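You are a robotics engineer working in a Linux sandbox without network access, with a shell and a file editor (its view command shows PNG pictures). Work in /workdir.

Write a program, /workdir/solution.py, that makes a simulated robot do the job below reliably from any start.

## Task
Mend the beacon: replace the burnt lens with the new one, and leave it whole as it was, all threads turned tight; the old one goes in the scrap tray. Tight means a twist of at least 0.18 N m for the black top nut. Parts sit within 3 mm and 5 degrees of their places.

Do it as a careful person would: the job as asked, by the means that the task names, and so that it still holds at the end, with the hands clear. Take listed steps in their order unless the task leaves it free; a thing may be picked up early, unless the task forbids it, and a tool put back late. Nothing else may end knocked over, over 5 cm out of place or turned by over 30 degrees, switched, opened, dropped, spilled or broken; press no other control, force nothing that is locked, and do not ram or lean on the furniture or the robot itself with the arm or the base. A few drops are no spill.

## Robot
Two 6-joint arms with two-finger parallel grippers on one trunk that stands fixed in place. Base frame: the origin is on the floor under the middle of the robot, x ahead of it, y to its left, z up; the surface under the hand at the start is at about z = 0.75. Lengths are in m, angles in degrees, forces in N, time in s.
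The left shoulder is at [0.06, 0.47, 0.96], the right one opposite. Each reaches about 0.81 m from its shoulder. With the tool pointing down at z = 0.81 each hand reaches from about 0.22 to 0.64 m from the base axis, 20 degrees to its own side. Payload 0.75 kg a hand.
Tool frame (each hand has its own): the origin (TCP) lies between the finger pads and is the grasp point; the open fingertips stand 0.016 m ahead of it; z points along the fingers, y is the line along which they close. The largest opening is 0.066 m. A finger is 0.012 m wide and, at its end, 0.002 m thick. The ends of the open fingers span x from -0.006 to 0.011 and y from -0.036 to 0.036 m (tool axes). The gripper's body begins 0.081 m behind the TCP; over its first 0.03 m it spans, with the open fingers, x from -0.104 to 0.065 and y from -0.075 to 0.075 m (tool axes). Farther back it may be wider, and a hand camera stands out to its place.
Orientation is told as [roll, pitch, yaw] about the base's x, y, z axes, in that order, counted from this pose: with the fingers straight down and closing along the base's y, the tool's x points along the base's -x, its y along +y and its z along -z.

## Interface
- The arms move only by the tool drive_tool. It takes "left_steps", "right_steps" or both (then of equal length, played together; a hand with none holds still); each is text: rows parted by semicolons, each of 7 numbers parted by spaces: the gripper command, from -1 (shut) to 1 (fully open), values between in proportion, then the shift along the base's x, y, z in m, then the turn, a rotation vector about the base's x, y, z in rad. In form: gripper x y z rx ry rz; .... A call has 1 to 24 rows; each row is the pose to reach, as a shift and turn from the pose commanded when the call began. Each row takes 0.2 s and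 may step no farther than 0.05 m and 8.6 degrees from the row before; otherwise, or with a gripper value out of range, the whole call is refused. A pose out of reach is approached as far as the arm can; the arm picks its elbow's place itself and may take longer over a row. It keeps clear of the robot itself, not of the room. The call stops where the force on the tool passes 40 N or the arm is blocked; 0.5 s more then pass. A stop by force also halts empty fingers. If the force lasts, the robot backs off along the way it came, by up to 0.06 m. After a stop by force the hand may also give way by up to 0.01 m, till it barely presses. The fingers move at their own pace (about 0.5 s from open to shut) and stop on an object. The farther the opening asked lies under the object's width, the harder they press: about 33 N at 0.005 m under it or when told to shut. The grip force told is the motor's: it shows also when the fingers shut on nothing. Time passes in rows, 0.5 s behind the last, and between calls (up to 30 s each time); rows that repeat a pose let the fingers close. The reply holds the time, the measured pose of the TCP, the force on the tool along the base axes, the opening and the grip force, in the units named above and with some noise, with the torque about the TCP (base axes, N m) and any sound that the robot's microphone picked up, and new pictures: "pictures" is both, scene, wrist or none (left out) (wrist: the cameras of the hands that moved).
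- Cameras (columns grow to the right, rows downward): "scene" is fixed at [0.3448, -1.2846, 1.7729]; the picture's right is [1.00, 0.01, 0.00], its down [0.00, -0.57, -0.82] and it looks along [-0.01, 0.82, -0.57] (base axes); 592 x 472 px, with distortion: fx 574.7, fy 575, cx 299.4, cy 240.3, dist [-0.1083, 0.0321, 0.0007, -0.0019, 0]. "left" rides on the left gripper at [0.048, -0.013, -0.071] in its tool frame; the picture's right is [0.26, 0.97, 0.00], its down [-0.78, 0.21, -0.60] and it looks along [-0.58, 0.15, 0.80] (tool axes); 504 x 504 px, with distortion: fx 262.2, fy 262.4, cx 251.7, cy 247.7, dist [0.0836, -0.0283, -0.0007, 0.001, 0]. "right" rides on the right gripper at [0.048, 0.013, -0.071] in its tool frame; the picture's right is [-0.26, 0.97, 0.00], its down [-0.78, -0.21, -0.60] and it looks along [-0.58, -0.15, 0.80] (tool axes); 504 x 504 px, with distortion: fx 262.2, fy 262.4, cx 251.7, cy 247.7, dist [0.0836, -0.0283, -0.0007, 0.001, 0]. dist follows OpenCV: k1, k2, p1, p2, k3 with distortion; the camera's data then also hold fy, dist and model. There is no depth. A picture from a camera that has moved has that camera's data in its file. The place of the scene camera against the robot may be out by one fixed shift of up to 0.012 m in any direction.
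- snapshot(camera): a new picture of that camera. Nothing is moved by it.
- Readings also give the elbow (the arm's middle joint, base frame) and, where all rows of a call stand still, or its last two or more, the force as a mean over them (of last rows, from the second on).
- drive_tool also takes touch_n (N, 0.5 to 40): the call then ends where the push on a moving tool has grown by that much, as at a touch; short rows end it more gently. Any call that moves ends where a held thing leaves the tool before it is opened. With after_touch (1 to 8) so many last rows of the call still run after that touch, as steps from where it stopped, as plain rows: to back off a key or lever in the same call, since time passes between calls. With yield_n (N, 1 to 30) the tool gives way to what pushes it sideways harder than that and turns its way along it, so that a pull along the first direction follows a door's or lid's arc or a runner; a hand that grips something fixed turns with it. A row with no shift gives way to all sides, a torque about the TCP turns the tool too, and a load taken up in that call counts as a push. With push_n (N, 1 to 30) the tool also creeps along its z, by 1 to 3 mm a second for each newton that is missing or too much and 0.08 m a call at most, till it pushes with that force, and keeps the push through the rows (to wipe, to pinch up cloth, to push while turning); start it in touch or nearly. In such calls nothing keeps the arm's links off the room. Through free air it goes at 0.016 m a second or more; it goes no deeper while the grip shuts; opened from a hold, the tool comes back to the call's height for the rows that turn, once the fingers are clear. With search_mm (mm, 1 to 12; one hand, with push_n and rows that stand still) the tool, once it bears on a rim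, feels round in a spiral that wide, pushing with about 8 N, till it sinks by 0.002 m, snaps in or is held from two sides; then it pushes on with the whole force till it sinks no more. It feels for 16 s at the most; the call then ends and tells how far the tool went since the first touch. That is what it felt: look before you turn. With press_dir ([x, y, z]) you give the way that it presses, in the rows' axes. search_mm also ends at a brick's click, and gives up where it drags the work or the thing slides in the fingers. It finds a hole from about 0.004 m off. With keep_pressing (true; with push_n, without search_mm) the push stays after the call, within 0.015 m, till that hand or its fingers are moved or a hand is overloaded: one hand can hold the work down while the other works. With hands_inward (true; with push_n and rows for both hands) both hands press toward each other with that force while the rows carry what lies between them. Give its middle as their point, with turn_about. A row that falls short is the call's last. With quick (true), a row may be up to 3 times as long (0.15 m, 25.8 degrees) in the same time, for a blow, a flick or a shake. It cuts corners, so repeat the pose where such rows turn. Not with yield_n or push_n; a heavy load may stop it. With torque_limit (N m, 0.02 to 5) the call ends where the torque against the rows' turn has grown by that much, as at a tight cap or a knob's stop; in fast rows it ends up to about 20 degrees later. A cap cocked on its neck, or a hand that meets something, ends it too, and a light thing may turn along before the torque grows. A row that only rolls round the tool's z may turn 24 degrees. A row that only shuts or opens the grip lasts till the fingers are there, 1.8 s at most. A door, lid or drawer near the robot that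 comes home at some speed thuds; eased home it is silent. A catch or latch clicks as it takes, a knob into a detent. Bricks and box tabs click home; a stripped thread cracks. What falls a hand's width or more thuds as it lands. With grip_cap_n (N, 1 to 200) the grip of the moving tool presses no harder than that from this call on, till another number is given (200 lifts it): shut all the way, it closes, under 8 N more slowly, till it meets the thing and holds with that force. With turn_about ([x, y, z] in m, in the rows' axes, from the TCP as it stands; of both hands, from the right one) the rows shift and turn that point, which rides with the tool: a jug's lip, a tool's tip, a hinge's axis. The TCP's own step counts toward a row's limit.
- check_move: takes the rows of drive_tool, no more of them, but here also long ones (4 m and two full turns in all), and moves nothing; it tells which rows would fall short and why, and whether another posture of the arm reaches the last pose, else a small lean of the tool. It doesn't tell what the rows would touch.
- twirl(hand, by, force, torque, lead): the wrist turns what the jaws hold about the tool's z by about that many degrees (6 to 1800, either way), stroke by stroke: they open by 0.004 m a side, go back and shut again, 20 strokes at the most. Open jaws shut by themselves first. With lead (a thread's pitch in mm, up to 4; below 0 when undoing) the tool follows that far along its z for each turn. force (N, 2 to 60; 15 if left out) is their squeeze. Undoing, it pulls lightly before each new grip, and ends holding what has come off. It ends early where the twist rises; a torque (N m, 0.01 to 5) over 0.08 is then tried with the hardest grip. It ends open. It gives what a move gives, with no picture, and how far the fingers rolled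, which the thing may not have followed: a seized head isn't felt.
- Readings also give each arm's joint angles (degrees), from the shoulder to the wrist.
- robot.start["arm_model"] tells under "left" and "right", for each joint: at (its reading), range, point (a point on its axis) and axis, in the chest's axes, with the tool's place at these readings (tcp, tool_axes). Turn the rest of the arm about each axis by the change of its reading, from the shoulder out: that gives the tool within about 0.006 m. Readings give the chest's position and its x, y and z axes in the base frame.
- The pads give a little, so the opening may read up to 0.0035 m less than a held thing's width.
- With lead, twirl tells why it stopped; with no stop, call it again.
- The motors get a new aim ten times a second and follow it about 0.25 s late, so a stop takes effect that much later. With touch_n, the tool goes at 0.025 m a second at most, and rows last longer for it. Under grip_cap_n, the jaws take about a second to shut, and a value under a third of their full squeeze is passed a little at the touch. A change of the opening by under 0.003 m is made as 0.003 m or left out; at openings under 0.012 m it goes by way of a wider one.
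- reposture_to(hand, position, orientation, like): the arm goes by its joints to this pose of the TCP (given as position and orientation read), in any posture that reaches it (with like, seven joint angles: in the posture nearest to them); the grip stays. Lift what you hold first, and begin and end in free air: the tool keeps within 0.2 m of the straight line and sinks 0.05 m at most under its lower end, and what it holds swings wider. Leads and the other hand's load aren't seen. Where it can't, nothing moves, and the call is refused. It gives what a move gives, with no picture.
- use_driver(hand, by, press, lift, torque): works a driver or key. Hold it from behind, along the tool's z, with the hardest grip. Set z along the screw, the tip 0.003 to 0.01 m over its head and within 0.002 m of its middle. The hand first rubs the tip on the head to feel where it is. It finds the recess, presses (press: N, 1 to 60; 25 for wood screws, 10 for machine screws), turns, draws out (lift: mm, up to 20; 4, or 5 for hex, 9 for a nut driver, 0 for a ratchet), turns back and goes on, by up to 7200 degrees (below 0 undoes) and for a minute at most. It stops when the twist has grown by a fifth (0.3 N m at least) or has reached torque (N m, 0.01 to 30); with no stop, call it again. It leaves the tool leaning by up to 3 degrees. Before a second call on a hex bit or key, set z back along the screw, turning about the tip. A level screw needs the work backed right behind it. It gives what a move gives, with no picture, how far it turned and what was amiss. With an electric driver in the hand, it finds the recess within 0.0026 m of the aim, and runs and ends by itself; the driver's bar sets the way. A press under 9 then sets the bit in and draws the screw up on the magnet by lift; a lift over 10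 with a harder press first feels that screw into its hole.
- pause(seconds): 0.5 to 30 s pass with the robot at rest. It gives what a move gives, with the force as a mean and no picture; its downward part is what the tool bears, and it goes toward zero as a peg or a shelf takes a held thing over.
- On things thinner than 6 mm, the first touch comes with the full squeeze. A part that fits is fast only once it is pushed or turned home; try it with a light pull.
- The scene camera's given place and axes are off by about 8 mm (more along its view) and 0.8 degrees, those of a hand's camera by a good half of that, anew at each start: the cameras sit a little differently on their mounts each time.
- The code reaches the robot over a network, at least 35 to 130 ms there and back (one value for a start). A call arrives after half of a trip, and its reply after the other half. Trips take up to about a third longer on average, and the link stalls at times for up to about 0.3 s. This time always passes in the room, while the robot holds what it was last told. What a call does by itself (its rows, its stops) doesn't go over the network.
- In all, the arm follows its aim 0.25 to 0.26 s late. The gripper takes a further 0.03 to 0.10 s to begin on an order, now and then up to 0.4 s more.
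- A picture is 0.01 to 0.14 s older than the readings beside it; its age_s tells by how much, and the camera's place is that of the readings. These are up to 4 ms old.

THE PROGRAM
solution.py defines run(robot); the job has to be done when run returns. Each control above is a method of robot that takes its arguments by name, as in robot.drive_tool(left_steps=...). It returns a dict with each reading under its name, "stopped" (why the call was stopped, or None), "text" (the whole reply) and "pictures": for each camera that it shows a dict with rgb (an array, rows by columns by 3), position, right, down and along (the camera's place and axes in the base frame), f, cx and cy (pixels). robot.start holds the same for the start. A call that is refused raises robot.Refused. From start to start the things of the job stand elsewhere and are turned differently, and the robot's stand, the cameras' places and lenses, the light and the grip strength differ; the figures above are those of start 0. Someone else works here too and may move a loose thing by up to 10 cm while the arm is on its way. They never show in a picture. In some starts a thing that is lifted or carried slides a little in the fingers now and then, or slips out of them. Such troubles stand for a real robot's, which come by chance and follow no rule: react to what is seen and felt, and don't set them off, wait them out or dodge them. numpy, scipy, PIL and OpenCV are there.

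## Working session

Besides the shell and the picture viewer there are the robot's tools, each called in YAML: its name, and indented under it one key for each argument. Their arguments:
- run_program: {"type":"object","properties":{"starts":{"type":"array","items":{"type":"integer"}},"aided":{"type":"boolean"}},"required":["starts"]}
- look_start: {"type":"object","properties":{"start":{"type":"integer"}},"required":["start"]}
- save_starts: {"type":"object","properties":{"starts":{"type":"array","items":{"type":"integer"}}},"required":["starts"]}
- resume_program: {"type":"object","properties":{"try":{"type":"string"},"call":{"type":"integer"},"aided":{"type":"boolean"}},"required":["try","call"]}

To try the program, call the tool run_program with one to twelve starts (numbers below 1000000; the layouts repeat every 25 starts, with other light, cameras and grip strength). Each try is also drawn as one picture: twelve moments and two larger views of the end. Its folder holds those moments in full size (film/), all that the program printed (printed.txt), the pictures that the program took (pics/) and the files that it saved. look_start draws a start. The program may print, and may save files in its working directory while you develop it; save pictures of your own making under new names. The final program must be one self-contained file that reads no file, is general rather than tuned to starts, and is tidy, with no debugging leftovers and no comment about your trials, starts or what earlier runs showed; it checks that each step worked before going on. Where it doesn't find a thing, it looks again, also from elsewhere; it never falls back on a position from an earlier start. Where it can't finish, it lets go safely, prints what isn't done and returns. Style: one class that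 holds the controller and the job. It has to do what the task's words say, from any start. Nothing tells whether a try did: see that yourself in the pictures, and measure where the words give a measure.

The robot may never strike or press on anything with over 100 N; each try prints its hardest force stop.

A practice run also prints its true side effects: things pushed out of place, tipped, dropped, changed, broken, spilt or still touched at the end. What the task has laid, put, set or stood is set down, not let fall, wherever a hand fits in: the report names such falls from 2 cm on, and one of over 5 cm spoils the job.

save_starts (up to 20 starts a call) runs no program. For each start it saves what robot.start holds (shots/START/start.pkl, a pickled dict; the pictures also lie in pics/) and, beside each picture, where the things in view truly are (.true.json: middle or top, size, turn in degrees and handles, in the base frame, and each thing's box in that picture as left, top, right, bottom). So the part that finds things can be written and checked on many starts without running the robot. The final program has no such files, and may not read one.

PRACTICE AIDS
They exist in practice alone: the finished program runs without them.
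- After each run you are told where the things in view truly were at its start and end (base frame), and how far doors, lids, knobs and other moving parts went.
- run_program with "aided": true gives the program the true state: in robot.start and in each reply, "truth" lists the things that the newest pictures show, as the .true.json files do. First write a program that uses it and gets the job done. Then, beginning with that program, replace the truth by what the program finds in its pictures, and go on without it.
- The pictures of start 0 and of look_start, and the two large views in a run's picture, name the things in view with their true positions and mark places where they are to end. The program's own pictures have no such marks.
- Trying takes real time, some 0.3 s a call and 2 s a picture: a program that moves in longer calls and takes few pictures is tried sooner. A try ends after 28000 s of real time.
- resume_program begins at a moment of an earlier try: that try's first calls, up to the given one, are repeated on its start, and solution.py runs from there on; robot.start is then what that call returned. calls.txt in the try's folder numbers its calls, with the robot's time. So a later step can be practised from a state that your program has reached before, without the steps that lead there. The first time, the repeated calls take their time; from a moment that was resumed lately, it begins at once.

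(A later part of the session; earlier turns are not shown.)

```bash
cd /workdir && cp dev/final_042.py solution.py && sed -n 1,330p src/c_job.py
```

```text
# ---- what the planner works with

def upright(position):
    return pose(position=position)


def rest_pose(side):
    return pose(tool_rotation(-side, 0.1), [0.21, 0.33 * side, 1.07])


def holding(name, lean):
    """A part's pose in the frame of a tool that grips it with this lean against its axis."""
    R, height = tool_rotation(0, lean).T, GRIP_HEIGHT[name] if np.cos(lean) > -0.5 else HEIGHT[name] / 2
    return pose(R, PAD * [name != "nut", 1, 1] - height * R[:, 2])


def middle_of(name, place):
    return apply(place, HEIGHT[name] / 2 * UP)


def centred(name, rotation, middle):
    return pose(rotation, middle - HEIGHT[name] / 2 * rotation[..., 2])


def flipped(name, place):
    return place @ pose(pitched(np.pi), HEIGHT[name] * UP)


def aligned(rotation, axis):
    """The rotation, tilted a little so that its z lies along axis."""
    return turn(np.cross(rotation[:3, 2], axis)) @ rotation[:3, :3]


def settled(name, place):
    """A measured pose, less the tilt that is only noise. Of the parts, only the nut has a top and a bottom."""
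    if place[2, 2] < -0.3 and name != "nut":
        place = flipped(name, place)
    axis = place[:3, 2]
    true = np.sign(axis[2]) * UP if abs(axis[2]) > 0.993 else unit(axis * [1, 1, 0]) if abs(axis[2]) < 0.2 else axis
    return centred(name, aligned(place, true), middle_of(name, place))


def hull_of(radius, height):
    return np.vstack([radius * ring(24), radius * ring(24) + height * UP])


def hand_spheres():
    """The open hand as rows of centre (tool frame) and radius."""
    fingers = [tip + t * (root - tip) for hull in finger_hulls(OPEN) for tip, root in zip(hull[[0, 1, 2, 0]], hull[3:])
               for t in (0, 0.12, 0.26, 0.42, 0.6, 0.85, 1.2)]
    body = grid([-0.08, -0.04, 0, 0.04], [-0.05, 0, 0.05], [-0.106], [0.025])
    return np.vstack([np.c_[fingers, np.zeros(len(fingers))], body, [0.05, 0, -0.085, 0.022], [0, 0, -0.15, 0.05]])


def distance_to(solid, points):
    """A solid is a pose and, in its frame, a square's half width, a radius around that, and its lower and upper end."""
    T, half, radius, low, high = solid
    x, y, z = np.moveaxis(apply(inverse(T), points), -1, 0)
    side = np.hypot((abs(x) - half).clip(0), (abs(y) - half).clip(0)) - radius
    return np.hypot(side.clip(0), np.maximum(low - z, z - high).clip(0))


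def distance_to_wall(dish, points):
    depth = dish[2, 3] + HEIGHT["dish"] - points[..., 2]
    wall = RADIUS["dish"] - DISH_FLARE * depth.clip(0)
    return np.hypot(length(points[..., :2] - dish[:2, 3]) - wall, np.minimum(depth, 0))


def cell(points):
    x, y = (np.moveaxis(points[..., :2] - [MAP_X[0], MAP_Y[0]], -1, 0) / CELL).round().astype(int)
    return x.clip(0, len(MAP_X) - 1), y.clip(0, len(MAP_Y) - 1)


def penalty(value, fine, least):
    return ((fine - value) / (fine - least)).clip(0, 2) ** 2 + BARRED * (value < least)


def cheapest(cost):
    return np.unravel_index(cost.argmin(), cost.shape)


def require(condition, trouble):
    if not condition:
        raise RuntimeError(trouble)


class BeaconRepair:
    def __init__(self, robot):
        self.robot, self.random = robot, np.random.default_rng(0)
        self.arms = [self.make_arm(hand) for hand in HANDS]
        self.read(robot.start)
        # For each arm six joint offsets and a shift of its foot; then the beacon's x, y, z and turn.
        spread = np.r_[np.radians([1.2, 1.0, 1.2, 3.0, 2.5, 3.0]), 0.004, 0.004, 0.003]
        self.state, self.covariance = np.zeros(22), np.diag(np.r_[spread, spread, np.zeros(4)] ** 2)
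        self.stack, self.unscrewed, self.tight, self.cocked = list(BROKEN), 0.0, False, False
        self.places = {name: upright([0.4, 0.0, TABLE]) for name in ("new", "tray")}
        self.missing, self.home, self.dish, self.failed_grips = {"beacon", "new", "tray"}, None, None, []
        self.votes = np.zeros((len(MAP_X), len(MAP_Y)))
        self.vote(self.votes)
        self.surveyed, self.checked, self.heading, self.troubles = False, False, 0.0, Counter()

    # ---- readings and the calibrated arms

    def make_arm(self, hand):
        start, first = self.robot.start, 9 * HANDS.index(hand)
        model, chest = start["arm_model"][hand], np.array(start["chest position"])
        points = chest + np.array(model["point"])[JOINTS]
        T = pose(np.transpose(model["tool_axes"]), chest + model["tcp"])
        links = length(np.diff([points[1], points[2], points[4], T[:3, 3]], axis=0))
        arm = SimpleNamespace(hand=hand, side=np.sign(points[1, 1]), shoulder=points[1], errors=slice(first, first + 9),
                              links=np.array([0, *links[:2], 0, links[2], 0]), grip=1.0, part=None, held=None,
                              origin=None, resting=True, pressing=False, mounts=[])
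        q = arm.sighted = backward(arm, T)
        arm.signs = np.sign((chain(arm, q)[1] * np.array(model["axis"])[JOINTS]).sum(1))
        arm.zero = q - arm.signs * np.radians(model["at"])[JOINTS]
        arm.limits = np.sort(arm.signs * np.radians(np.add(model["range"], [2, -2]))[JOINTS].T + arm.zero, 0)
        arm.mount = inverse(forward(arm, q)) @ make_view(start["pictures"][hand]).T
        return arm

    def read(self, reply):
        """Takes in a reply; the tool's pose, which is told more finely, refines the joint angles."""
        for arm in self.arms:
            told = {key[len(arm.hand) + 1:]: value for key, value in reply.items() if key.startswith(arm.hand)}
            q = arm.signs * np.radians(told["joint angles"])[JOINTS] + arm.zero
            rotation = Rotation.from_euler("xyz", told["orientation"], degrees=True).as_matrix() @ TOOL_DOWN
            weight = np.array([20, 20, 20, 4, 4, 4])
            miss, J = weight * gap(pose(rotation, told["position"]), forward(arm, q)), weight[:, None] * motions(arm, q)
            arm.q, arm.angles = q + np.linalg.solve(J.T @ J + np.eye(6), J.T @ miss), list(told["joint angles"])
            arm.width, arm.push, arm.twist = told["width"], told["contact_force"][2], told["torque"][2]
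        return reply

    def tool(self, arm, q=None, state=None):
        """Where the tool truly is at the joint readings q."""
        errors = (self.state if state is None else state)[arm.errors]
        return shifted(forward(arm, (arm.q if q is None else q) + errors[:6]), errors[6:])

    def joints_for(self, arm, goal):
        errors = self.state[arm.errors]
        return backward(arm, shifted(goal, -errors[6:])) - errors[:6]

    def camera(self, view, state=None):
        return self.tool(view.arm, view.q, state) @ view.arm.mount

    def beacon(self, state=None):
        state = self.state if state is None else state
        return pose(yawed(state[21]), state[18:21])

    def on_rod(self, height):
        return upright(self.state[18:21] + height * UP)

    def about_rod(self, angle):
        return self.on_rod(0) @ pose(yawed(angle)) @ inverse(self.on_rod(0))

    def at_rod(self, place):
        return length(place[:2, 3] - self.state[18:20]) < 0.02

    def facing_beacon(self, T):
        return pose(T[..., :3, :3], self.state[18:21] - 0.225 * T[..., :3, 2])

    def seat(self, name):
        """The height in the beacon at which a part sits, or will sit."""
        below = self.stack[:self.stack.index(name)] if name in self.stack else self.stack
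        return seat_height(below) + (name == "nut") * PITCH * np.clip(self.unscrewed, 0, THREAD_TURNS)

    def load(self, arm):
        return self.tool(arm) @ arm.held

    def azimuth(self, arm, point):
        return np.arctan2(*(point - arm.shoulder)[1::-1])

    # ---- moving

    def give(self, arm, q):
        """How far each joint sags under the weight it bears, and how far friction holds it back."""
        T, axes, points = chain(arm, q)
        wrist, tip = ((np.cross(UP, point - points) * axes).sum(1) for point in (points[4], T[:3, 3]))
        sag = -np.radians(0.7) * wrist - (SOFTNESS + np.radians(3.3) * (arm.part == "beacon")) * tip
        return sag, DEAD_BAND + np.minimum(0.62 * abs(sag), 0.02) * np.eye(6)[1]

    def anchor(self, arm):
        """Commands the pose that the arm is in; rows count from the command, which stops and presses leave unknown."""
        arm.command, arm.pressing = forward(arm, arm.q + self.give(arm, arm.q)[0]), False
        angles = Rotation.from_matrix(arm.command[:3, :3] @ TOOL_DOWN).as_euler("xyz", degrees=True)
        self.read(self.robot.reposture_to(hand=arm.hand, position=arm.command[:3, 3].tolist(),
                                          orientation=angles.tolist(), like=arm.angles))

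    def drive(self, arm, track, **options):
        """Sends the joints along track, each led by its sag and friction. Tells why it stopped, if it did."""
        for first in range(0, len(track), 24):
            if arm.pressing:
                self.anchor(arm)
            last, aims, lead = arm.q, [], backward(arm, arm.command) - arm.q
            slack = lead - self.give(arm, arm.q)[0]
            for q in np.clip(track[first:first + 24], *arm.limits):
                way = np.sign(q - last) * (abs(q - last) > 2e-4)
                last = np.where(way != 0, q, last)
                sag, band = self.give(arm, last)
                slack = np.where(way != 0, way * np.clip(way * slack, 0.9 * band, band + 0.005), slack)
                lead = lead + np.clip(slack + sag - lead, -0.04, 0.04)
                aims.append(forward(arm, last + lead))
            rows = ";".join(" ".join(f"{v:.6f}" for v in (arm.grip, *gap(aim, arm.command))) for aim in aims)
            reply = self.read(self.robot.drive_tool(**{f"{arm.hand}_steps": rows}, **options))
            arm.command, arm.pressing = aims[-1], "push_n" in options
            stopped = reply["stopped"] or "out of reach" in reply["text"]
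            if stopped:
                self.anchor(arm)
            if arm.part and arm.width < 1.3 * RADIUS[arm.part]:
                name, arm.part = arm.part, None
                self.lose(name, self.load(arm)[:3, 3])
                raise RuntimeError(f"the {TITLE[name]} slipped out of the fingers")
            if stopped:
                return stopped
        return None

    def between(self, arm, start, end, t):
        """Joint angles at the fractions t of the tool's straight way between two postures."""
        start, end, t = start[..., None, :], end[..., None, :], t[:, None]
        a, b = (self.tool(arm, q)[..., :3, 3] for q in (start, end))
        return self.joints_for(arm, pose(self.tool(arm, start + t * (end - start))[..., :3, :3], a + t * (b - a)))

    def line(self, arm, start, end, pace):
        way = gap(self.tool(arm, end), self.tool(arm, start))
        rows = int(1.5 * max(length(way[:3]) / pace, length(way[3:]) / 0.1, length(end - start) / 0.12)) + 1
        t = np.linspace(0, 1, rows + 1)[1:]
        return self.between(arm, start, end, t * t * (3 - 2 * t))

    def move(self, arm, goal, pace=0.015, **options):
        return self.drive(arm, self.line(arm, arm.q, self.joints_for(arm, goal), pace), **options)

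    def rise(self, arm, height, pace=0.015, **options):
        return self.move(arm, shifted(self.tool(arm), height * UP), pace, **options)

    def reach(self, arm, goal, pace=0.015, **options):
        """Goes straight to goal and makes up for what the soft joints leave out."""
        for tries in range(5):
            require(not self.move(arm, goal, pace, **options), "the hand met something")
            miss = gap(goal, self.tool(arm))[:3]
            if length(miss) < 0.002 or tries > 1 and length(miss * [0.5, 0.5, 1]) < 0.005:
                return
        raise RuntimeError("the hand didn't get to its place")

    def aim(self, arm, point, target):
        """Swings a point (tool frame) over target with the wrist alone, whose joints make the finest steps."""
        for _ in range(6):
            miss, J = jacobian(lambda q: (apply(self.tool(arm, q), point) - target)[:2], arm.q)
            if length(miss) < 0.0005:
                return
            self.drive(arm, [arm.q - np.r_[0, 0, 0, 0.85 * np.linalg.solve(J[:, 3:5], miss).clip(-0.03, 0.03), 0]])

    def open(self, arm):
        arm.grip, arm.part = 1.0, None
        self.read(self.robot.drive_tool(**{f"{arm.hand}_steps": "1 0 0 0 0 0 0"}))
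        if arm.pressing:
            self.anchor(arm)

    def shut(self, arm, name, force):
        arm.grip = -1.0
        self.drive(arm, [arm.q] * 3, grip_cap_n=force)
        return abs(arm.width + 0.0015 - 2 * RADIUS[name]) < 0.004

    def lower(self, arm, floor):
        """Lowers the load till it stands on something, and tells how far above the height floor that is."""
        height = self.load(arm)[2, 3] - floor
        for force in (4, 4, 8, 8, 14):
            goal = min(height, 0) - 0.006
            stopped = self.rise(arm, goal - height, 0.003, touch_n=force)
            height = self.load(arm)[2, 3] - floor
            if (stopped or height > goal + 0.003) and height < 0.0005 * force:
                break
        return height

    # ---- planning

    def solids(self, arm):
        """What the hand keeps clear of. A lamp hangs over the back of the table and a shelf stands at its left end."""
        beacon, top = self.beacon(), seat_height(self.stack[:4])
        doubt = min(0.1, 0.01 + 2 * np.sqrt(self.covariance[18, 18])) * ("beacon" in self.missing)
        front, side = self.corner
        return [(upright(TABLE * UP), 2, 0, -1, 0), (upright([PLATFORM_FRONT - 1, 0, 0]), 1, 0, 0, PLATFORM_TOP),
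                (upright([front + LAMP_BACK + 1, 0, 0]), 1, 0, LAMP_LOW, 2),
                (upright([front + HOOK_BACK + 1, side + SHELF_GAP + 1, 0]), 1, 0, HOOK_LOW, 2),
                (upright([front + SHELF_BACK + 1, side + SHELF_GAP + 1, 0]), 1, 0, 0, 2),
                (rest_pose(-arm.side) @ upright([-0.02, 0, 0]), 0, 0.1, -0.25, 0.016),
                (beacon, PLATE_HALF, 0, -0.03, PLATE_TOP), (beacon, 0, LENS_R + doubt, 0, top),
                (beacon, 0, NUT_R + doubt, 0, ROD_TOP + 0.018 * ("nut" in self.stack) + min(doubt, 0.03)),
                *[(place, 0, RADIUS[name], 0, HEIGHT[name]) for name, place in self.places.items()
                  if name != "tray" and name not in self.missing]]

    def strain(self, arm, q, loaded=False):
        """What postures cost: little with joints and hand well clear, BARRED or more where they are out of bounds."""
        spare = np.minimum(q - arm.limits[0], arm.limits[1] - q).min(-1)
        cost = (penalty(spare, 0.25, 0.03) + 2 * penalty(q[..., 2], 0.75, 0.33) + penalty(q[..., 4], 0.6, 0.25)
                + penalty(-abs(q[..., 3]), -0.5, -1.8) + 0.05 * q[..., 5] ** 2)
        possible, spheres, errors = cost < BARRED, HAND_SPHERES, self.state[arm.errors]
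        if loaded:
            size = np.hypot(RADIUS[arm.part], HEIGHT[arm.part] / 2)
            spheres = np.vstack([spheres, np.r_[middle_of(arm.part, arm.held), size]])
        T, _, joints = chain(arm, q[possible] + errors[:6])
        forearm = joints[:, 4:5] + np.array([[0], [0.3], [0.6]]) * (joints[:, 2:3] - joints[:, 4:5])
        points = np.concatenate([apply(T, spheres[:, :3]), forearm], 1) + errors[6:]
        radii = np.r_[spheres[:, 3], 0.05, 0.045, 0.045]
        near = sum(2 * penalty((distance_to(solid, points) - radii).min(1), 0.02, 0.002) for solid in self.solids(arm))
        if self.dish is not None:
            near += 25 * (1 - (distance_to_wall(self.dish, points) - radii).min(1) / 0.014).clip(0, 1.2) ** 2
        over_clutter = (1 - (self.space[cell(points)] - radii) / 0.015).clip(0, 1)
        low = ((TABLE + 0.07 + radii - points[..., 2]) / 0.04).clip(0, 1) ** 2
        cost[possible] += near + (over_clutter * low) @ (0.1 + 300 * radii)
        return cost

    def rate(self, arm, poses):
        """The strain of tool poses; once a trouble recurs, chance has a say, so that the choice changes."""
        cost = self.strain(arm, self.joints_for(arm, poses))
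        return cost + 0.3 * (max(self.troubles.values(), default=1) - 1) * self.random.random(cost.shape)

    def travel(self, arm, goal):
        """Takes the best way to goal by two corners, each above or drawn back from an end. The other arm makes room."""
        def corners(T, scatter):
            back, height = grid([0, 0.07, 0.15], [0, 0.9, 0.97, 1.03]).T[..., None]
            homeward = unit(np.array([0, 0.2 * arm.side, T[2, 3]]) - T[:3, 3])
            shift = back * homeward + (height - T[2, 3]).clip(0) * UP
            return self.joints_for(arm, shifted(T, shift + self.random.normal(0, scatter, shift.shape)))

        def leg_cost(start, end):
            strain = self.strain(arm, self.between(arm, start, end, np.linspace(0, 1, 17)[1:]), bool(arm.part))
            far = length((self.tool(arm, end) - self.tool(arm, start))[..., :3, 3]) + 0.02 * length(end - start)
            return far * (1 + strain.mean(-1)) + BARRED * (strain.max(-1) > worst)

        for other in self.arms:
```

```bash
cd /workdir && sed -n 330,720p src/c_job.py
```

```text
        for other in self.arms:
            if other is not arm:
                self.rest(other)
        worst = self.strain(arm, arm.q[None], bool(arm.part))[0] + BARRED / 2
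        end, least, stops = self.joints_for(arm, goal), BARRED, None
        for scatter in (0, 0.02, 0.04, 0.04, 0.07, 0.07, 0.1, 0.1):
            first, second = corners(self.tool(arm), scatter), corners(goal, scatter)
            cost = leg_cost(arm.q, first)[:, None] + leg_cost(first[:, None], second) + leg_cost(second, end)
            if cost.min() < least:
                least, stops = cost.min(), [arm.q, first[cheapest(cost)[0]], second[cheapest(cost)[1]], end]
            if least < 1 + 10 * scatter:
                break
        require(stops, "there is no clear way for the hand")
        arm.resting = False
        legs = [self.line(arm, a, b, 0.035) for a, b in zip(stops, stops[1:]) if length(b - a) > 1e-3]
        require(not self.drive(arm, np.vstack(legs or [end])), "the hand met something on its way")

    def rest(self, arm):
        if not arm.resting:
            self.travel(arm, rest_pose(arm.side))
            arm.resting = True

    def grips(self, arm, places, held):
        """For each place and heading, the tool's pose with a part so held standing there, and what that costs."""
        T = places[:, None] @ pose(yawed(HEADINGS)) @ inverse(held)
        lean = np.arccos(np.clip(-T[..., 2, 2], -1, 1))
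        cost, steep = np.full(lean.shape, BARRED), T[lean < 1]
        if self.at_rod(places[0]):
            lift = self.state[20] + CLEAR + 0.03 - steep[:, 2:3, 3]
            ways, askew = [shifted(steep, lift * UP), self.facing_beacon(steep)], 6 * lean ** 2 + 15 * lean ** 4
        else:
            ways, askew = [shifted(steep, HOVER * UP), steep @ upright(-HOVER * UP)], 1.5 * lean ** 2
        cost[lean < 1] = self.rate(arm, np.array([steep, *ways])).sum(0)
        for failed in self.failed_grips:
            cost += 8 * (length((T - failed)[..., :3, 3]) < 0.03) * (T[..., :3, 1] @ failed[:3, 1]) ** 8
        return T, cost + askew

    def spots(self, room, clear):
        """Places on the table with this much room around them, clear of the beacon and the loose things."""
        spots = grid(MAP_X[::4], MAP_Y[::4], [TABLE])
        free = self.room[cell(spots)] > room
        for axis in (self.state[18:20], self.state[18:20] if self.home is None else self.home):
            free &= length(spots[:, :2] - axis) > clear
        for name in self.places.keys() - self.missing:
            free &= length((spots - middle_of(name, self.places[name]))[:, :2]) > room + 0.02 + RADIUS[name]
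        require(free.any(), "there is no room on the table")
        return spots[free]

    def berths(self):
        """Places where the beacon can stand aside; a corner of its plate may jut out over the table's edge."""
        self.vote(100 * (distance_to((self.beacon(), PLATE_HALF, 0.02, -1, 1), CELLS) == 0))
        spots = self.spots(0.052, 0.12)
        plate = spots[:, None] + grid(*[np.linspace(-PLATE_HALF, PLATE_HALF, 7)] * 2, [0]) @ yawed(-self.state[21])
        (front, side), x, y = self.corner, plate[..., 0], plate[..., 1]
        juts = (x > PLATFORM_FRONT + 0.015) & ((x < front + 0.035) | (y > side - 0.04))
        return spots, penalty((self.room[cell(plate)] + 0.008 * juts).min(1), 0.025, 0.004)

    def parking(self, name, origin, goal):
        """Some places where a part may stand or lie on its way from origin to goal, and what each costs."""
        spots = self.spots(0.033, 0.11)
        room, cost = self.room[cell(spots)], 3 * (length(spots - origin) + length(spots - goal))
        cost += penalty(room, 0.07, 0.033) + 8 * ((room < 0.04) | (length(spots - self.state[18:21]) < 0.125))
        order = np.argsort(cost)
        keep = np.r_[order[:30], self.random.permutation(order[30:])[:50]]
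        lying = centred(name, yawed(HEADINGS[::2]) @ pitched(np.pi / 2), spots[keep[::4], None] + RADIUS[name] * UP)
        return np.vstack([upright(spots[keep]), *lying]), np.r_[cost[keep], np.repeat(cost[keep[::4]] + 3, 8)]

    # ---- looking

    def look(self, arm):
        view = make_view(self.robot.snapshot(camera=arm.hand)["pictures"][arm.hand])
        view.arm, view.q = arm, arm.q
        if len(arm.mounts) < 3:
            self.calibrate_camera(arm, view)
        for hull in finger_hulls(arm.width):
            cover(view, apply(inverse(arm.mount), hull))
        if arm.part:
            seen = follow(view, arm.part, inverse(arm.mount) @ arm.held, SLIDES @ arm.mount[:3, :3])
            if seen.score > 0.6:
                arm.held = arm.mount @ seen.T
            cover(view, apply(inverse(arm.mount) @ arm.held, hull_of(RADIUS[arm.part], HEIGHT[arm.part])))
        return view

    def calibrate_camera(self, arm, view):
        """Finds how the camera sits on its mount from the outline of the fingers."""
        edges, T = finger_outline(arm.width), inverse(forward(arm, arm.q)) @ view.T
        across, deep = np.arange(-0.012, 0.0121, 0.001), np.arange(-0.021, 0.0211, 0.0015)
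        shift = best_shift(view, inverse(T), edges[edges[:, 2] > -0.01], grid(across, across, deep) @ T[:3, :3])
        arm.mounts.append(fit(view, lambda eye: edges, shifted(inverse(T), shift), [0.004] * 3 + [0.005] * 3))
        best = max(arm.mounts, key=lambda mount: mount.score)
        if best.score > 0.7:
            arm.mount = inverse(best.T)

    def view_of(self, arm, target, swing=0.0, lean=0.25, distance=0.26):
        """Looks at target as nearly from that side, with that lean and from that far as the arm well can."""
        swings, leans, distances = grid(swing + np.arange(-1.2, 1.3, 0.3), lean + np.arange(-0.2, 0.7, 0.2),
                                        distance + np.arange(-0.06, 0.2, 0.06)).T
        R = tool_rotation(self.azimuth(arm, target) + swings, leans)
        T = pose(R, target - R @ arm.mount[:3, 3] - distances[:, None] * (R @ GAZE))
        cost = self.rate(arm, T) + 2 * (swings - swing) ** 2 + 2 * abs(leans - lean) + 10 * abs(distances - distance)
        if cost.min() < BARRED:
            self.travel(arm, T[cost.argmin()])
        return self.look(arm)

    def nearest_arms(self, point):
        return sorted(self.arms, key=lambda arm: length(point - arm.shoulder))

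    def search(self, hint):
        """Views of the place hinted at from several sides, then of the whole table."""
        near, far = self.nearest_arms(hint)
        for arm, swing in ((near, 0), (near, 1.2), (near, -1.2), (far, 0)):
            yield self.view_of(arm, hint, swing, distance=0.32)
        for arm in (far, near):
            for x, y, swing in LOOKOUTS:
                yield self.view_of(arm, np.array([x, y * arm.side, TABLE]), swing * arm.side, 0.2, 0.38)

    def locate(self, view, name, seen, expected):
        """The pose that a fit stands for. Only a drum's outline tells its distance and tilt well."""
        eye, place = self.camera(view)[:3, 3], settled(name, self.camera(view) @ seen.T)
        rotation, middle = place[:3, :3], middle_of(name, place)
        height = max(middle[2], TABLE + HEIGHT[name] / 2 - 0.003)
        if RADIUS[name] != LENS_R:
            rotation = aligned(place, UP) if name == "tray" else expected[:3, :3]
            height = middle_of(name, expected)[2]
        return centred(name, rotation, eye + (middle - eye) * (height - eye[2]) / (middle[2] - eye[2]))

    def confirm(self, view, name, place, span):
        """The pose of a thing that shows within span pixels of where it is expected, or None."""
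        seen = measure(view, name, self.stack, inverse(self.camera(view)) @ place, span)
        if seen.score > 0.6 and likeness(view, name, self.stack, seen.T[None])[0] > 0.45:
            return self.locate(view, name, seen, place)
        return None

    def study(self, name, middle):
        """Takes a closer look at what seems to be a missing thing. Tells its pose, or None."""
        if name == "nut":
            return self.study_nut(middle) if middle[0] > self.corner[0] else None
        for swing in (0, 0.9, -0.9):
            view = self.view_of(self.nearest_arms(middle)[0], middle, swing, 0.4, 0.17 + 2 * RADIUS[name])
            self.chart(view)
            found = self.spot(view, name, length((CELLS - middle)[:, :2]) < 0.04)
            if found:
                return self.locate(view, name, found, self.places[name])
        return None

    def study_nut(self, middle):
        """One outline fits two attitudes of the nut, so it is looked at from two sides. Tells its pose, or None."""
        views = [self.view_of(self.nearest_arms(middle)[0], middle, swing, 0.55, 0.17) for swing in (-0.8, 0.8)]
        cameras, rotations = np.array([self.camera(view) for view in views]), attitudes("nut", 10)
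        fits = [[measure(view, "nut", [], inverse(camera) @ centred("nut", R, middle), 24, tilt=1e-3)
                 for view, camera in zip(views, cameras)] for R in rotations]
        scores = np.array([[seen.score for seen in pair] for pair in fits]).prod(1)
        rays = unit(middle_of("nut", cameras @ [seen.T for seen in fits[scores.argmax()]]) - cameras[:, :3, 3])
        across = np.eye(3) - rays[:, :, None] * rays[:, None]
        middle = middle + np.linalg.solve(across.sum(0) + 0.03 * np.eye(3),
                                          np.einsum("kij,kj->i", across, cameras[:, :3, 3] - middle))
        rotation = rotations[scores.argmax()]
        middle[2] = max(middle[2], TABLE + HEIGHT["nut"] / 2, TABLE + NUT_R * length(rotation[:2, 2]))
        return centred("nut", rotation, middle) if scores.max() > 0.45 else None

    def is_on_rod(self, view, name, within):
        place = self.on_rod(self.seat(name))
        seen = self.confirm(view, name, place, 4)
        return seen is not None and length(seen[:3, 3] - place[:3, 3]) < within

    def shows(self, view, place, radius, colour):
        """Whether the ground in a circle around place has this colour, as far as it is in sight."""
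        pixels = to_pixels(view, apply(inverse(self.camera(view)) @ place, np.vstack([radius * ring(36), [0, 0, 0]])))
        seen = in_sight(view, pixels)
        return (seen & ~marked(view.masks[colour], pixels)).sum() <= 0.2 * seen.sum()

    def sight_beacon(self, view):
        to_camera = inverse(self.camera(view))
        seen = measure(view, "beacon", self.stack, to_camera @ self.beacon(), 6)
        if seen.score < 0.7 or "beacon" in self.missing:
            seen = detect(view, "beacon", self.stack, to_camera, CELLS) or seen
        return seen.score > 0.6 and self.learn(view, seen)

    def learn(self, view, seen):
        """Refines the arm's errors and the beacon's place by a fit of the beacon, unless that makes no sense."""
        def miss(state):
            return gap(inverse(self.camera(view, state) @ seen.T) @ self.beacon(state) @ quarters, np.eye(4))

        arm, turned = view.arm, inverse(self.beacon()) @ self.camera(view) @ seen.T
        quarters = pose(yawed(np.round(np.arctan2(turned[1, 0], turned[0, 0]) * 2 / np.pi) * np.pi / 2))
        noise = 4 * seen.covariance + np.diag([3e-4] * 3 + [2e-3] * 3) ** 2
        drift = np.zeros(22)
        drift[arm.errors] = np.r_[0.0007 + 0.002 * abs(view.q - arm.sighted), [2e-4] * 3]
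        for slid, twisted in ((0.001, 0.02), (0.05, 0.5)):
            drift[18:] = slid, slid, 0, twisted
            state, covariance = self.state, self.covariance + np.diag(drift ** 2)
            for _ in range(3):
                y, H = jacobian(miss, state)
                y, weight = y + H @ (self.state - state), np.linalg.inv(H @ covariance @ H.T + noise)
                gain = covariance @ H.T @ weight
                state = self.state - gain @ y
            if y @ weight @ y < 40:
                self.state, self.covariance, arm.sighted = state, covariance - gain @ H @ covariance, view.q
                return True
        return False

    def chart(self, view):
        """Notes where the table shows bare. Shiny walls mirror the wood, so it has to show past the air above, too."""
        to_camera = inverse(self.camera(view))
        cover(view, apply(to_camera @ self.beacon(), hull_of(LENS_R, ROD_TOP + 0.01)))
        points = apply(to_camera, CELLS[:, None] + np.outer([0, 0.04], UP))
        pixels = to_pixels(view, points)
        seen, wood = in_sight(view, pixels).all(1) & (length(points[:, 0]) < 0.65), marked(view.masks[WOOD], pixels)
        self.vote(seen * np.select([wood.all(1), wood[:, 0]], [2, -0.5], -1))
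        dish = self.spot(view, "dish")
        if dish and dish.merit > 0.6:
            self.dish = self.locate(view, "dish", dish, upright(TABLE * UP))

    def vote(self, votes):
        """Updates how far each cell is from anything but bare table (room), and from anything bulky (space)."""
        self.votes = self.votes + votes.reshape(self.votes.shape)
        bare = np.pad(self.votes[1:-1, 1:-1] > 0, 1)
        self.corner = MAP_X[np.argmax(bare.sum(1) > 40)], MAP_Y[np.argmax((MAP_Y > 0.245) & (bare.sum(0) < 10))]
        low = ndimage.binary_closing(bare, iterations=2) | (MAP_X < self.corner[0] + 0.02)[:, None]
        self.room, self.space = (CELL * ndimage.distance_transform_edt(free) for free in (bare, low))

    def spot(self, view, name, where=True):
        """Looks for a thing in these cells of the table, but not where a part is known to be."""
        where = where & (CELLS[:, 0] > self.corner[0] - 0.02) & (CELLS[:, 1] < self.corner[1] + 0.02)
        for other in self.places.keys() - self.missing:
            if max(RADIUS[name], RADIUS[other]) <= LENS_R:
                where &= length((CELLS - middle_of(other, self.places[other]))[:, :2]) > 0.03
        return detect(view, name, self.stack, inverse(self.camera(view)), CELLS[where])

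    def lose(self, name, hint):
        self.missing.add(name)
        if name == "beacon":
            self.state[18:20] = hint[:2]
        else:
            self.places[name] = upright([*hint[:2], TABLE])

    def find_beacon(self, views=()):
        """Finds the beacon and studies it with both hands, which calibrates them. Returns the views taken."""
        hint = np.r_[self.state[18:20], TABLE + 0.07]
        self.covariance[18:], self.covariance[:, 18:] = 0, 0
        self.covariance[18:, 18:] = np.diag([0.3, 0.3, 0.02, 1.0]) ** 2
        require(any(map(self.sight_beacon, itertools.chain(views, self.search(hint)))), "the beacon isn't to be seen")
        views = []
        for arm in sorted(self.arms, key=lambda arm: arm.resting):
            for swing, lean in ((0, 0.4), (0.7 * arm.side, 0.1), (-0.7 * arm.side, 0.25)):
                views.append(self.view_of(arm, self.state[18:21] + 0.07 * UP, swing, lean))
                self.sight_beacon(views[-1])
        perch = HEIGHT["new"] - PLATE_LOW
        foot = TABLE + perch * (self.state[20] > TABLE + perch / 2)
        gain = self.covariance[20] / (self.covariance[20, 20] + 0.0005 ** 2)
        self.state = self.state + gain * (foot - self.state[20])
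        self.covariance = self.covariance - np.outer(gain, self.covariance[20])
        self.missing.discard("beacon")
        return views

    def fell_onto_rod(self, name):
        for swing in (0, 0.7):
            view = self.view_of(self.nearest_arms(self.state[18:21])[0], self.state[18:21] + 0.1 * UP, swing)
            self.sight_beacon(view)
            if self.is_on_rod(view, name, 0.008):
                return True
        return False

    def find(self, name):
        hint = self.places[name][:3, 3]
        near_rod = name != "tray" and "nut" not in self.stack and length(hint[:2] - self.state[18:20]) < 0.05
        if near_rod and self.fell_onto_rod(name):
            self.stack.append(name)
            self.missing.remove(name)
            del self.places[name]
            return
        where = np.ones(len(CELLS), bool)
        for view in self.search(hint):
            self.chart(view)
            found = self.spot(view, name, where)
            if found:
                middle = middle_of(name, self.locate(view, name, found, self.places[name]))
                place = self.study(name, middle)
                if place is not None:
                    self.places[name] = place
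                    self.missing.remove(name)
                    return
                where &= length((CELLS - middle)[:, :2]) > 0.03
        raise RuntimeError(f"the {TITLE[name]} isn't to be seen")

    def survey(self):
        views = []
        for arm in self.arms:
            views.append(self.look(arm))
            self.anchor(arm)
            self.move(arm, shifted(self.tool(arm), [min(0.0, 0.2 - self.tool(arm)[0, 3]), 0, 0]), 0.035)
        for arm in self.arms:
            arm.resting = False
            self.rest(arm)
        for arm in self.arms:
            views.append(self.look(arm))
            self.travel(arm, pose(tool_rotation(-0.1 * arm.side), [0.30, 0.12 * arm.side, 1.08]))
            views.append(self.look(arm))
        self.state[18:21] = 0.4, 0.05, TABLE
        views += self.find_beacon(views[::-1])
        for view in views:
            self.chart(view)
        for name in ("tray", "new"):
            finds = [(found, view) for view in views if (found := self.spot(view, name))]
            if finds:
                found, view = max(finds, key=lambda pair: pair[0].merit * pair[0].share - length(pair[0].T[:3, 3]))
                self.lose(name, self.locate(view, name, found, self.places[name])[:3, 3])
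        self.surveyed, self.heading = True, self.state[21]

    def face_beacon(self, arm, T):
        """Looks at the beacon with the tool turned as in T."""
        self.travel(arm, self.facing_beacon(T))
        view = self.look(arm)
        if not self.sight_beacon(view):
            self.missing.add("beacon")
            raise RuntimeError("the beacon isn't where it was")
        return view

    # ---- moving parts

    def shift(self, name, to_tray=False, park=False):
        """Takes a part to the rod or the tray, by way of the table if it is to wait or no one grip serves both ends."""
        origin = self.on_rod(self.seat(name)) if name in self.stack else self.places[name]
        origins = np.array([origin, flipped(name, origin)][:1 + (name != "nut" and abs(origin[2, 2]) < 0.7)])
        goal = self.tray_floor() if to_tray else self.on_rod(self.seat(name))
        spots, detour = self.parking(name, origin[:3, 3], goal[:3, 3])
        leans = LEANS if origin[2, 2] > 0.9 else np.r_[LEANS, RIGHTING_LEANS]
        options = [(arm, holding(name, lean)) for arm in self.arms for lean in leans]
        takes = [self.grips(arm, origins, held) for arm, held in options]
        put = np.array([self.grips(arm, goal[None], held)[1].min() for arm, held in options])
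        stop = np.array([self.grips(arm, spots, held)[1].min(1) for arm, held in options])
        relay = np.full(len(options), np.inf)
        for _ in range(3):
            onward = detour + 2 + (stop + np.minimum(put, relay)[:, None]).min(0)
            relay = (stop + onward).min(1)
        costs = np.array([put + BARRED * park, relay]) + [cost.min() for _, cost in takes]
        if costs.min() >= BARRED:
            if name in self.places:
                self.lose(name, origin[:3, 3])
            raise RuntimeError(f"no grip serves to move the {TITLE[name]}")
        park, best = cheapest(costs)
        arm, (T, cost) = options[best][0], takes[best]
        self.pick(arm, name, origins[cheapest(cost)[0]], T[cheapest(cost)])
        if park:
            self.set_down(arm, spots, onward, WOOD)
        elif to_tray:
            self.set_down(arm, goal[None], np.zeros(1), RED)
        else:
            self.thread(arm)

    def tray_floor(self):
        return upright([*self.places["tray"][:2, 3], TABLE + TRAY_FLOOR])

    def in_tray(self, name):
        return abs(apply(inverse(self.places["tray"]), middle_of(name, self.places[name]))[:2]).max() < 0.04

    def pick(self, arm, name, place, T):
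        held, stacked = inverse(T) @ place, name in self.stack
        if stacked:
            self.face_beacon(arm, T)
            place = self.on_rod(self.seat(name))
        self.travel(arm, place @ inverse(held) @ upright(-HOVER * UP))
        if not stacked:
            expected, place = place, self.confirm(self.look(arm), name, place, 30)
            if place is None:
                self.lose(name, expected[:3, 3])
                raise RuntimeError(f"the {TITLE[name]} isn't where it was")
            self.places[name] = place
            place = place if place[:3, 2] @ expected[:3, 2] > 0 else flipped(name, place)
            place = pose(aligned(expected, place[:3, 2]), place[:3, 3])
            self.move(arm, place @ inverse(held) @ upright(-0.035 * UP))
        try:
            self.close_in(arm, place @ inverse(held), **GENTLY)
            require(self.shut(arm, name, 25), f"the fingers missed the {TITLE[name]}")
        except RuntimeError:
            self.failed_grips.append(self.tool(arm))
            self.back_off(arm, name, place)
            raise
        self.take_up(arm, name, place)

    def take_up(self, arm, name, place):
        """Lifts a part that the fingers have shut on."""
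        arm.held, arm.origin, stacked = inverse(self.tool(arm)) @ place, place, name in self.stack
        if stacked:
            self.stack.pop()
        else:
            del self.places[name]
        arm.part, self.checked, self.cocked = name, False, False
        self.rise(arm, 0.015, 0.006)
        if stacked and name == "nut" and arm.push < -9 and self.unscrewed < THREAD_TURNS + 3:
            self.rise(arm, place[2, 3] - self.load(arm)[2, 3], 0.004)
```

```bash
cd /workdir && sed -n 720,1080p src/c_job.py
```

```text
            self.rise(arm, place[2, 3] - self.load(arm)[2, 3], 0.004)
            self.stack.append(name)
            self.unscrewed, arm.part = THREAD_TURNS - 1, None
            raise RuntimeError("the nut isn't free yet")
        self.lift_clear(arm)

    def back_off(self, arm, name, place):
        """Ends a failed grip. A part has left the rod if the fingers shut on nothing with the beacon in its place."""
        empty = arm.width < RADIUS[name]
        self.let_go(arm)
        if name in self.stack and empty and self.sight_beacon(self.look(arm)):
            self.lose(self.stack.pop(), self.state[18:21])
        else:
            self.lose("beacon" if name in self.stack else name, place[:3, 3])

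    def close_in(self, arm, goal, point=PAD, **options):
        """Brings the open hand to goal and aims a point of it finely, anew if that has changed its height."""
        for _ in range(3):
            if length(gap(goal, self.tool(arm))[:3]) > 0.002:
                self.reach(arm, goal, **options)
            self.aim(arm, point, apply(goal, point))
            if abs(apply(self.tool(arm), point)[2] - apply(goal, point)[2]) < 0.005:
                return

    def lift_clear(self, arm):
        load = self.load(arm)
        height = self.state[20] + CLEAR if self.at_rod(load) else max(TABLE + HOVER, load[2, 3] + 0.02)
        if height > load[2, 3]:
            require(not self.rise(arm, height - load[2, 3], 0.01), f"the {TITLE[arm.part]} is caught")
        self.look(arm)

    def bearing(self, arm, place, above):
        """The tool's pose that has the load over this place, with its axis as there."""
        return pose(aligned(self.load(arm), place[:3, 2]), place[:3, 3] + above * UP) @ inverse(arm.held)

    def set_down(self, arm, places, costs, ground):
        name, (T, cost) = arm.part, self.grips(arm, shifted(places, 0.01 * UP), arm.held)
        best = cheapest(cost + costs[:, None])
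        require(cost[best] < BARRED, f"the {TITLE[name]} can't be set down as it is held")
        place = places[best[0]]
        self.travel(arm, shifted(T[best], (HOVER - 0.01) * UP))
        spot = upright([*middle_of(name, place)[:2], TABLE])
        free = ground is None or self.shows(self.look(arm), spot, 0.042 if ground == RED else 0.034, ground)
        if free:
            self.move(arm, self.bearing(arm, place, 0.035))
            self.move(arm, self.bearing(arm, place, 0.008), 0.008, touch_n=10)
            free = abs(self.lower(arm, place[2, 3])) < 0.008
        if not free:
            if ground == RED:
                self.lose("tray", place[:3, 3])
            self.vote(-100 * (length(CELLS - spot[:3, 3]) < 0.03))
            raise RuntimeError(f"the place for the {TITLE[name]} isn't as it was")
        self.places[name] = settled(name, self.load(arm))
        self.let_go(arm)
        seen = self.confirm(self.look(arm), name, self.places[name], 16)
        if seen is None:
            self.lose(name, place[:3, 3])
        else:
            self.places[name] = seen

    def let_go(self, arm):
        """Opens and draws back. A press is kept till then, since the hand may rise as the arm relaxes."""
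        arm.part = None
        if not arm.pressing:
            self.anchor(arm)
        self.open(arm)
        back = self.tool(arm) @ upright(-HOVER * UP)
        if self.joints_for(arm, back)[2] > 0.25:
            self.move(arm, back, 0.012)

    def thread(self, arm):
        """Sets the load on the rod and slides it down to its seat."""
        self.unscrewed = max(self.unscrewed, THREAD_TURNS + 0.45)
        name, seat = arm.part, self.seat(arm.part)
        T, cost = self.grips(arm, self.on_rod(seat)[None], arm.held)
        require(cost.min() < BARRED, f"the {TITLE[name]} can't be put on as it is held")
        self.face_beacon(arm, T[cheapest(cost)])
        self.travel(arm, self.bearing(arm, self.on_rod(0), CLEAR))
        require(any(self.feel_for_rod(arm, offset) for offset in PROBES), f"the {TITLE[name]} didn't go onto the rod")
        floor = self.state[20] + seat
        if self.load(arm)[2, 3] > floor + 0.008:
            self.rise(arm, floor + 0.006 - self.load(arm)[2, 3], 0.008, touch_n=12)
        require(self.lower(arm, floor) < 0.005, f"the {TITLE[name]} didn't slide home")
        if name == "nut":
            self.drive(arm, [arm.q] * 5, **LIGHT_PRESS)
        self.stack.append(name)
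        self.let_go(arm)

    def feel_for_rod(self, arm, offset):
        """Lowers the load onto the rod's end, aimed this far off. Tells whether the rod went into its hole."""
        self.reach(arm, self.bearing(arm, self.on_rod(0), ROD_TOP + 0.007), 0.005)
        self.sight_beacon(self.look(arm))
        self.aim(arm, arm.held[:3, 3], self.state[18:21] + offset)
        entered = self.state[20] + ROD_TOP - 0.0023
        for force in (4, 7, 7):
            self.rise(arm, entered - 0.007 - self.load(arm)[2, 3], 0.003, touch_n=force)
            if self.load(arm)[2, 3] < entered:
                return True
        return False

    def put_aside(self, arm):
        """Frees a hand: its load goes onto the table or, with no room in reach, back to where it came from."""
        self.lift_clear(arm)
        spots, costs = self.parking(arm.part, self.load(arm)[:3, 3], self.state[18:21])
        if (self.grips(arm, shifted(spots, 0.01 * UP), arm.held)[1] + costs[:, None]).min() < BARRED:
            self.set_down(arm, spots, costs, WOOD)
        elif self.at_rod(arm.origin) and "nut" not in self.stack:
            self.thread(arm)
        else:
            self.set_down(arm, arm.origin[None], np.zeros(1), None)

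    def carry_beacon(self, targets, costs, angle=0.0):
        """Lifts the whole beacon by its sounder and stands it, turned by angle, at the best of these places.

        Far out, the shoulder can hold this weight but not draw it in, so there the way has to keep its distance.
        """
        origin, options = self.state[18:21], []
        for arm, lean in itertools.product(self.arms, LEANS[:3]):
            T, cost = self.grips(arm, self.on_rod(0)[None], holding("beacon", lean))
            ways = (targets - origin)[:, None]
            ends = shifted(self.about_rod(angle) @ T, ways)
            cost = cost + self.rate(arm, ends) + self.rate(arm, shifted(ends, 0.06 * UP)) + 6 * lean
            here, there = ((length((at - arm.shoulder)[..., :2]) - LADEN_REACH).clip(0) for at in (origin, targets))
            drawn = np.minimum(8000 * abs(there ** 2 - here ** 2), 60)
            cost += 10 * length(ways) + (2 * costs + drawn)[:, None]
            options.append((cost.min(), arm, T[0, cheapest(cost)[1]], targets[cheapest(cost)[0]]))
        cost, arm, T, target = min(options, key=lambda option: option[0])
        require(cost < BARRED, "no grip serves to move the beacon")
        held = inverse(T) @ self.on_rod(0)
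        self.face_beacon(arm, T)
        self.travel(arm, self.on_rod(0) @ inverse(held) @ upright(-0.04 * UP))
        self.close_in(arm, self.on_rod(0) @ inverse(held), **GENTLY)
        require(self.shut(arm, "beacon", 200), "the fingers missed the beacon")
        arm.part, arm.held = "beacon", inverse(self.tool(arm)) @ self.beacon()
        try:
            for place, swivel in ((target, self.about_rod(angle)), (origin, np.eye(4))):
                start, way = shifted(self.tool(arm), 0.03 * UP), (place - self.load(arm)[:3, 3]) * [1, 1, 0]
                for goal in (start, shifted(swivel @ start, way)):
                    require(not self.move(arm, goal, 0.005), "the beacon met something")
                if self.lower(arm, TABLE) < 0.008:
                    break
        except RuntimeError:
            if arm.part:
                self.lower(arm, TABLE)
            raise
        finally:
            if arm.part:
                load = self.load(arm)
                self.lose("beacon", load[:3, 3])
                self.state[20:] = load[2, 3], np.arctan2(load[1, 0], load[0, 0])
                self.let_go(arm)

    def is_askew(self):
        return abs(self.state[21] - self.heading) > ASKEW

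    def straighten(self):
        """Turns back a beacon that the work on its nut has dragged round."""
        self.checked = False
        self.carry_beacon(np.array([self.state[18:21]]), np.zeros(1), self.heading - self.state[21])

    # ---- the nut

    def plan_strokes(self):
        """The arm, the hold and the headings of the longest strokes that can be made about the rod."""
        nut, options = self.on_rod(self.seat("nut")), []
        for arm, lean in itertools.product(self.arms, np.radians([0, 7, 12, 20])):
            swings, azimuth = np.radians(np.arange(0, 136, 9)), self.azimuth(arm, nut[:3, 3])
            T = nut @ pose(yawed(azimuth + np.outer(swings, [-1, 1]))) @ inverse(holding("nut", lean))
            cost = np.maximum.accumulate(self.rate(arm, T).max(1)) + 10 / (swings + 1e-3) + 8 * lean + (lean > 0)
            options.append((cost.min(), arm, holding("nut", lean), azimuth, swings[cost.argmin()]))
        cost, arm, held, azimuth, swing = min(options, key=lambda option: option[0])
        require(cost < BARRED, "no hand can turn the nut")
        if not self.sight_beacon(self.view_of(arm, nut[:3, 3] - 0.08 * UP, lean=0.1, distance=0.24)):
            self.missing.add("beacon")
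            raise RuntimeError("the beacon isn't where it was")
        self.travel(arm, self.on_rod(self.seat("nut")) @ pose(yawed(azimuth)) @ inverse(held))
        return SimpleNamespace(arm=arm, held=held, middle=pose(yawed(azimuth)), swing=swing)

    def swing_of(self, stroke):
        T = inverse(stroke.middle) @ self.tool(stroke.arm) @ stroke.held
        return np.arctan2(T[1, 0], T[0, 0])

    def wind(self, stroke, swing, pace=0.36, **options):
        """Turns the hand about the rod to this swing, counterclockwise from above. Tells why it stopped, if it did."""
        arm, before = stroke.arm, self.swing_of(stroke)
        plumb = stroke.held[2, 2] < -0.999
        angles = np.linspace(0, swing - before, int(abs(swing - before) / (pace if plumb else 0.11)) + 2)[1:]
        if plumb:
            track = arm.q - np.outer(angles, np.eye(6)[5])
        else:
            track = self.joints_for(arm, self.about_rod(angles) @ self.tool(arm))
        stopped = self.drive(arm, track, **options)
        self.unscrewed += (arm.grip < 0) * (self.swing_of(stroke) - before) / (2 * np.pi)
        return stopped

    def regrip(self, stroke, swing, force):
        arm = stroke.arm
        if arm.grip < 0:
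            self.open(arm)
        require(not self.wind(stroke, swing), "the hand met something")
        self.sight_beacon(self.look(arm))
        nut = self.on_rod(self.seat("nut")) @ stroke.middle @ pose(yawed(self.swing_of(stroke)))
        self.close_in(arm, nut @ inverse(stroke.held), apply(stroke.held, GRIP_HEIGHT["nut"] * UP), pace=0.005)
        if not self.shut(arm, "nut", force):
            self.back_off(arm, "nut", nut)
            raise RuntimeError("the fingers missed the nut")

    def unscrew(self):
        """Runs the nut off its thread and lifts it. In the last strokes a press keeps it sitting on the rod."""
        stroke = self.plan_strokes()
        while self.unscrewed < THREAD_TURNS + 0.4:
            self.regrip(stroke, -stroke.swing, 200)
            left = 2 * np.pi * (THREAD_TURNS + 0.45 - self.unscrewed)
            press = LIGHT_PRESS if self.unscrewed > THREAD_TURNS - 1 else {}
            require(not self.wind(stroke, min(stroke.swing, left - stroke.swing), **press), "the nut didn't turn")
        self.take_up(stroke.arm, "nut", self.on_rod(self.seat("nut")))

    def tighten(self):
        """Runs the nut down with a grip that slips before the beacon turns, then draws it tight by small steps."""
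        stroke, drags, snug = self.plan_strokes(), [], False
        arm, self.unscrewed = stroke.arm, min(self.unscrewed, THREAD_TURNS)
        while not self.tight:
            if self.unscrewed < -2.5:
                self.unscrewed = THREAD_TURNS
                raise RuntimeError("the nut doesn't draw tight")
            self.regrip(stroke, min(0.4, stroke.swing) if snug else stroke.swing, 200 if snug else 18)
            drag = np.median(drags) if drags else 0.07
            if snug:
                twists = [0.0]
                while len(twists) < 3 or len(twists) < 5 and np.mean(twists[-2:]) < 0.27:
                    self.wind(stroke, self.swing_of(stroke) - 0.09)
                    twists = sorted([*twists, arm.twist - drag])
                self.tight, snug = np.mean(twists[-2:]) > 0.24, False
            elif self.unscrewed > THREAD_TURNS - 0.5:
                self.wind(stroke, -stroke.swing, **LIGHT_PRESS)
            else:
                stopped = self.wind(stroke, -stroke.swing, 0.36 if self.unscrewed > 1.2 else 0.2, torque_limit=0.2)
                snug = bool(stopped) or arm.twist > drag + 0.15
                drags += [arm.twist] * (not snug)
        self.let_go(arm)
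        if self.unscrewed > 1.5:
            self.tight, self.cocked = False, True
            raise RuntimeError("the nut jams before it is down")
        self.unscrewed = 0.0

    # ---- the job

    def looks_whole(self, swing):
        view = self.view_of(self.nearest_arms(self.state[18:21])[0], self.state[18:21] + 0.09 * UP, swing, 0.45)
        return (self.sight_beacon(view) and self.is_on_rod(view, "nut", 0.005)
                and likeness(view, "beacon", MENDED, (inverse(self.camera(view)) @ self.beacon())[None])[0] > 0.5)

    def check(self):
        """Looks the finished work over."""
        require(any(map(self.looks_whole, (0, 0.7, -0.7, 1.4))), "the beacon doesn't look whole")
        floor = self.tray_floor()[:3, 3]
        view = self.view_of(self.nearest_arms(floor)[0], floor)
        for name in ("tray", "burnt"):
            seen = self.confirm(view, name, self.places[name], 10)
            if seen is None:
                self.lose(name, floor)
            else:
                self.places[name] = seen
        self.checked = True

    def step(self):
        """Does what is next, going by how things stand; False once nothing is left."""
        holder = next((arm for arm in self.arms if arm.part), None)
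        sound = self.stack == MENDED[:len(self.stack)] and not self.cocked
        if not self.surveyed:
            self.survey()
        elif holder:
            self.put_aside(holder)
        elif "beacon" in self.missing:
            self.find_beacon()
        elif "new" in self.missing and self.state[20] > TABLE + 0.015:
            self.home = self.state[18:20].copy() if self.home is None else self.home
            self.lose("new", self.home)
            self.carry_beacon(*self.berths())
        elif self.missing:
            self.find(min(self.missing))
        elif self.home is not None and length(self.places["new"][:2, 3] - self.home) < 0.11:
            self.shift("new", park=True)
        elif self.home is not None and length(self.state[18:20] - self.home) > 0.015:
            self.carry_beacon(np.array([[*self.home, TABLE]]), np.zeros(1))
        elif self.home is not None:
            self.home = None
        elif not sound and self.stack[-1] == "nut" and self.unscrewed < THREAD_TURNS + 0.4:
            self.unscrew()
        elif not sound:
            self.shift(self.stack[-1], to_tray=self.stack[-1] == "burnt", park=self.stack[-1] != "burnt")
        elif not self.in_tray("burnt"):
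            self.shift("burnt", to_tray=True)
        elif self.stack != MENDED:
            self.shift(MENDED[len(self.stack)])
        elif not self.tight:
            self.tighten()
        elif not self.checked:
            self.check()
        elif self.is_askew():
            self.straighten()
        else:
            return False
        return True

    def recover(self):
        for arm in self.arms:
            if arm.grip < 0 and not arm.part:
                self.open(arm)
            self.anchor(arm)

    def leave(self):
        for arm in self.arms:
            for _ in range(3):
                if arm.part:
                    self.attempt(lambda: self.put_aside(arm))
            if arm.part:
                self.lower(arm, TABLE)
                self.let_go(arm)
        for arm in self.arms:
            self.rest(arm)

    def undone(self):
        burnt_away = "burnt" in self.places and not self.missing & {"burnt", "tray"} and self.in_tray("burnt")
        tasks = (("the burnt lens isn't in the scrap tray", burnt_away), ("the new lens isn't in", "new" in self.stack),
                 ("the beacon isn't whole", len(self.stack) == len(MENDED)), ("the nut isn't drawn tight", self.tight),
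                 ("the beacon isn't turned back", not self.is_askew()), ("the work isn't checked", self.checked))
        return [task for task, done in tasks if not done]

    def attempt(self, action):
        try:
            return action()
        except (RuntimeError, np.linalg.LinAlgError, self.robot.Refused) as trouble:
            print(f"Trouble: {trouble}.")
            self.troubles[str(trouble)] += 1
            if action != self.recover:
                self.attempt(self.recover)
            return True

    def run(self):
        for _ in range(100):
            if max(self.troubles.values(), default=0) > 5 or not self.attempt(self.step):
                break
        self.attempt(self.leave)
        print("Not done: " + "; ".join(self.undone()) + "." if self.undone() else "The beacon is mended.")


HAND_SPHERES = hand_spheres()
SLIDES = grid(np.arange(-0.015, 0.0151, 0.001), [-0.001, 0, 0.001], np.arange(-0.015, 0.0301, 0.001))
PROBES = np.vstack([[0, 0, 0], 0.0014 * ring(5)[[0, 2, 4, 1, 3]], 0.0026 * ring(7)])


def run(robot):
    BeaconRepair(robot).run()
```

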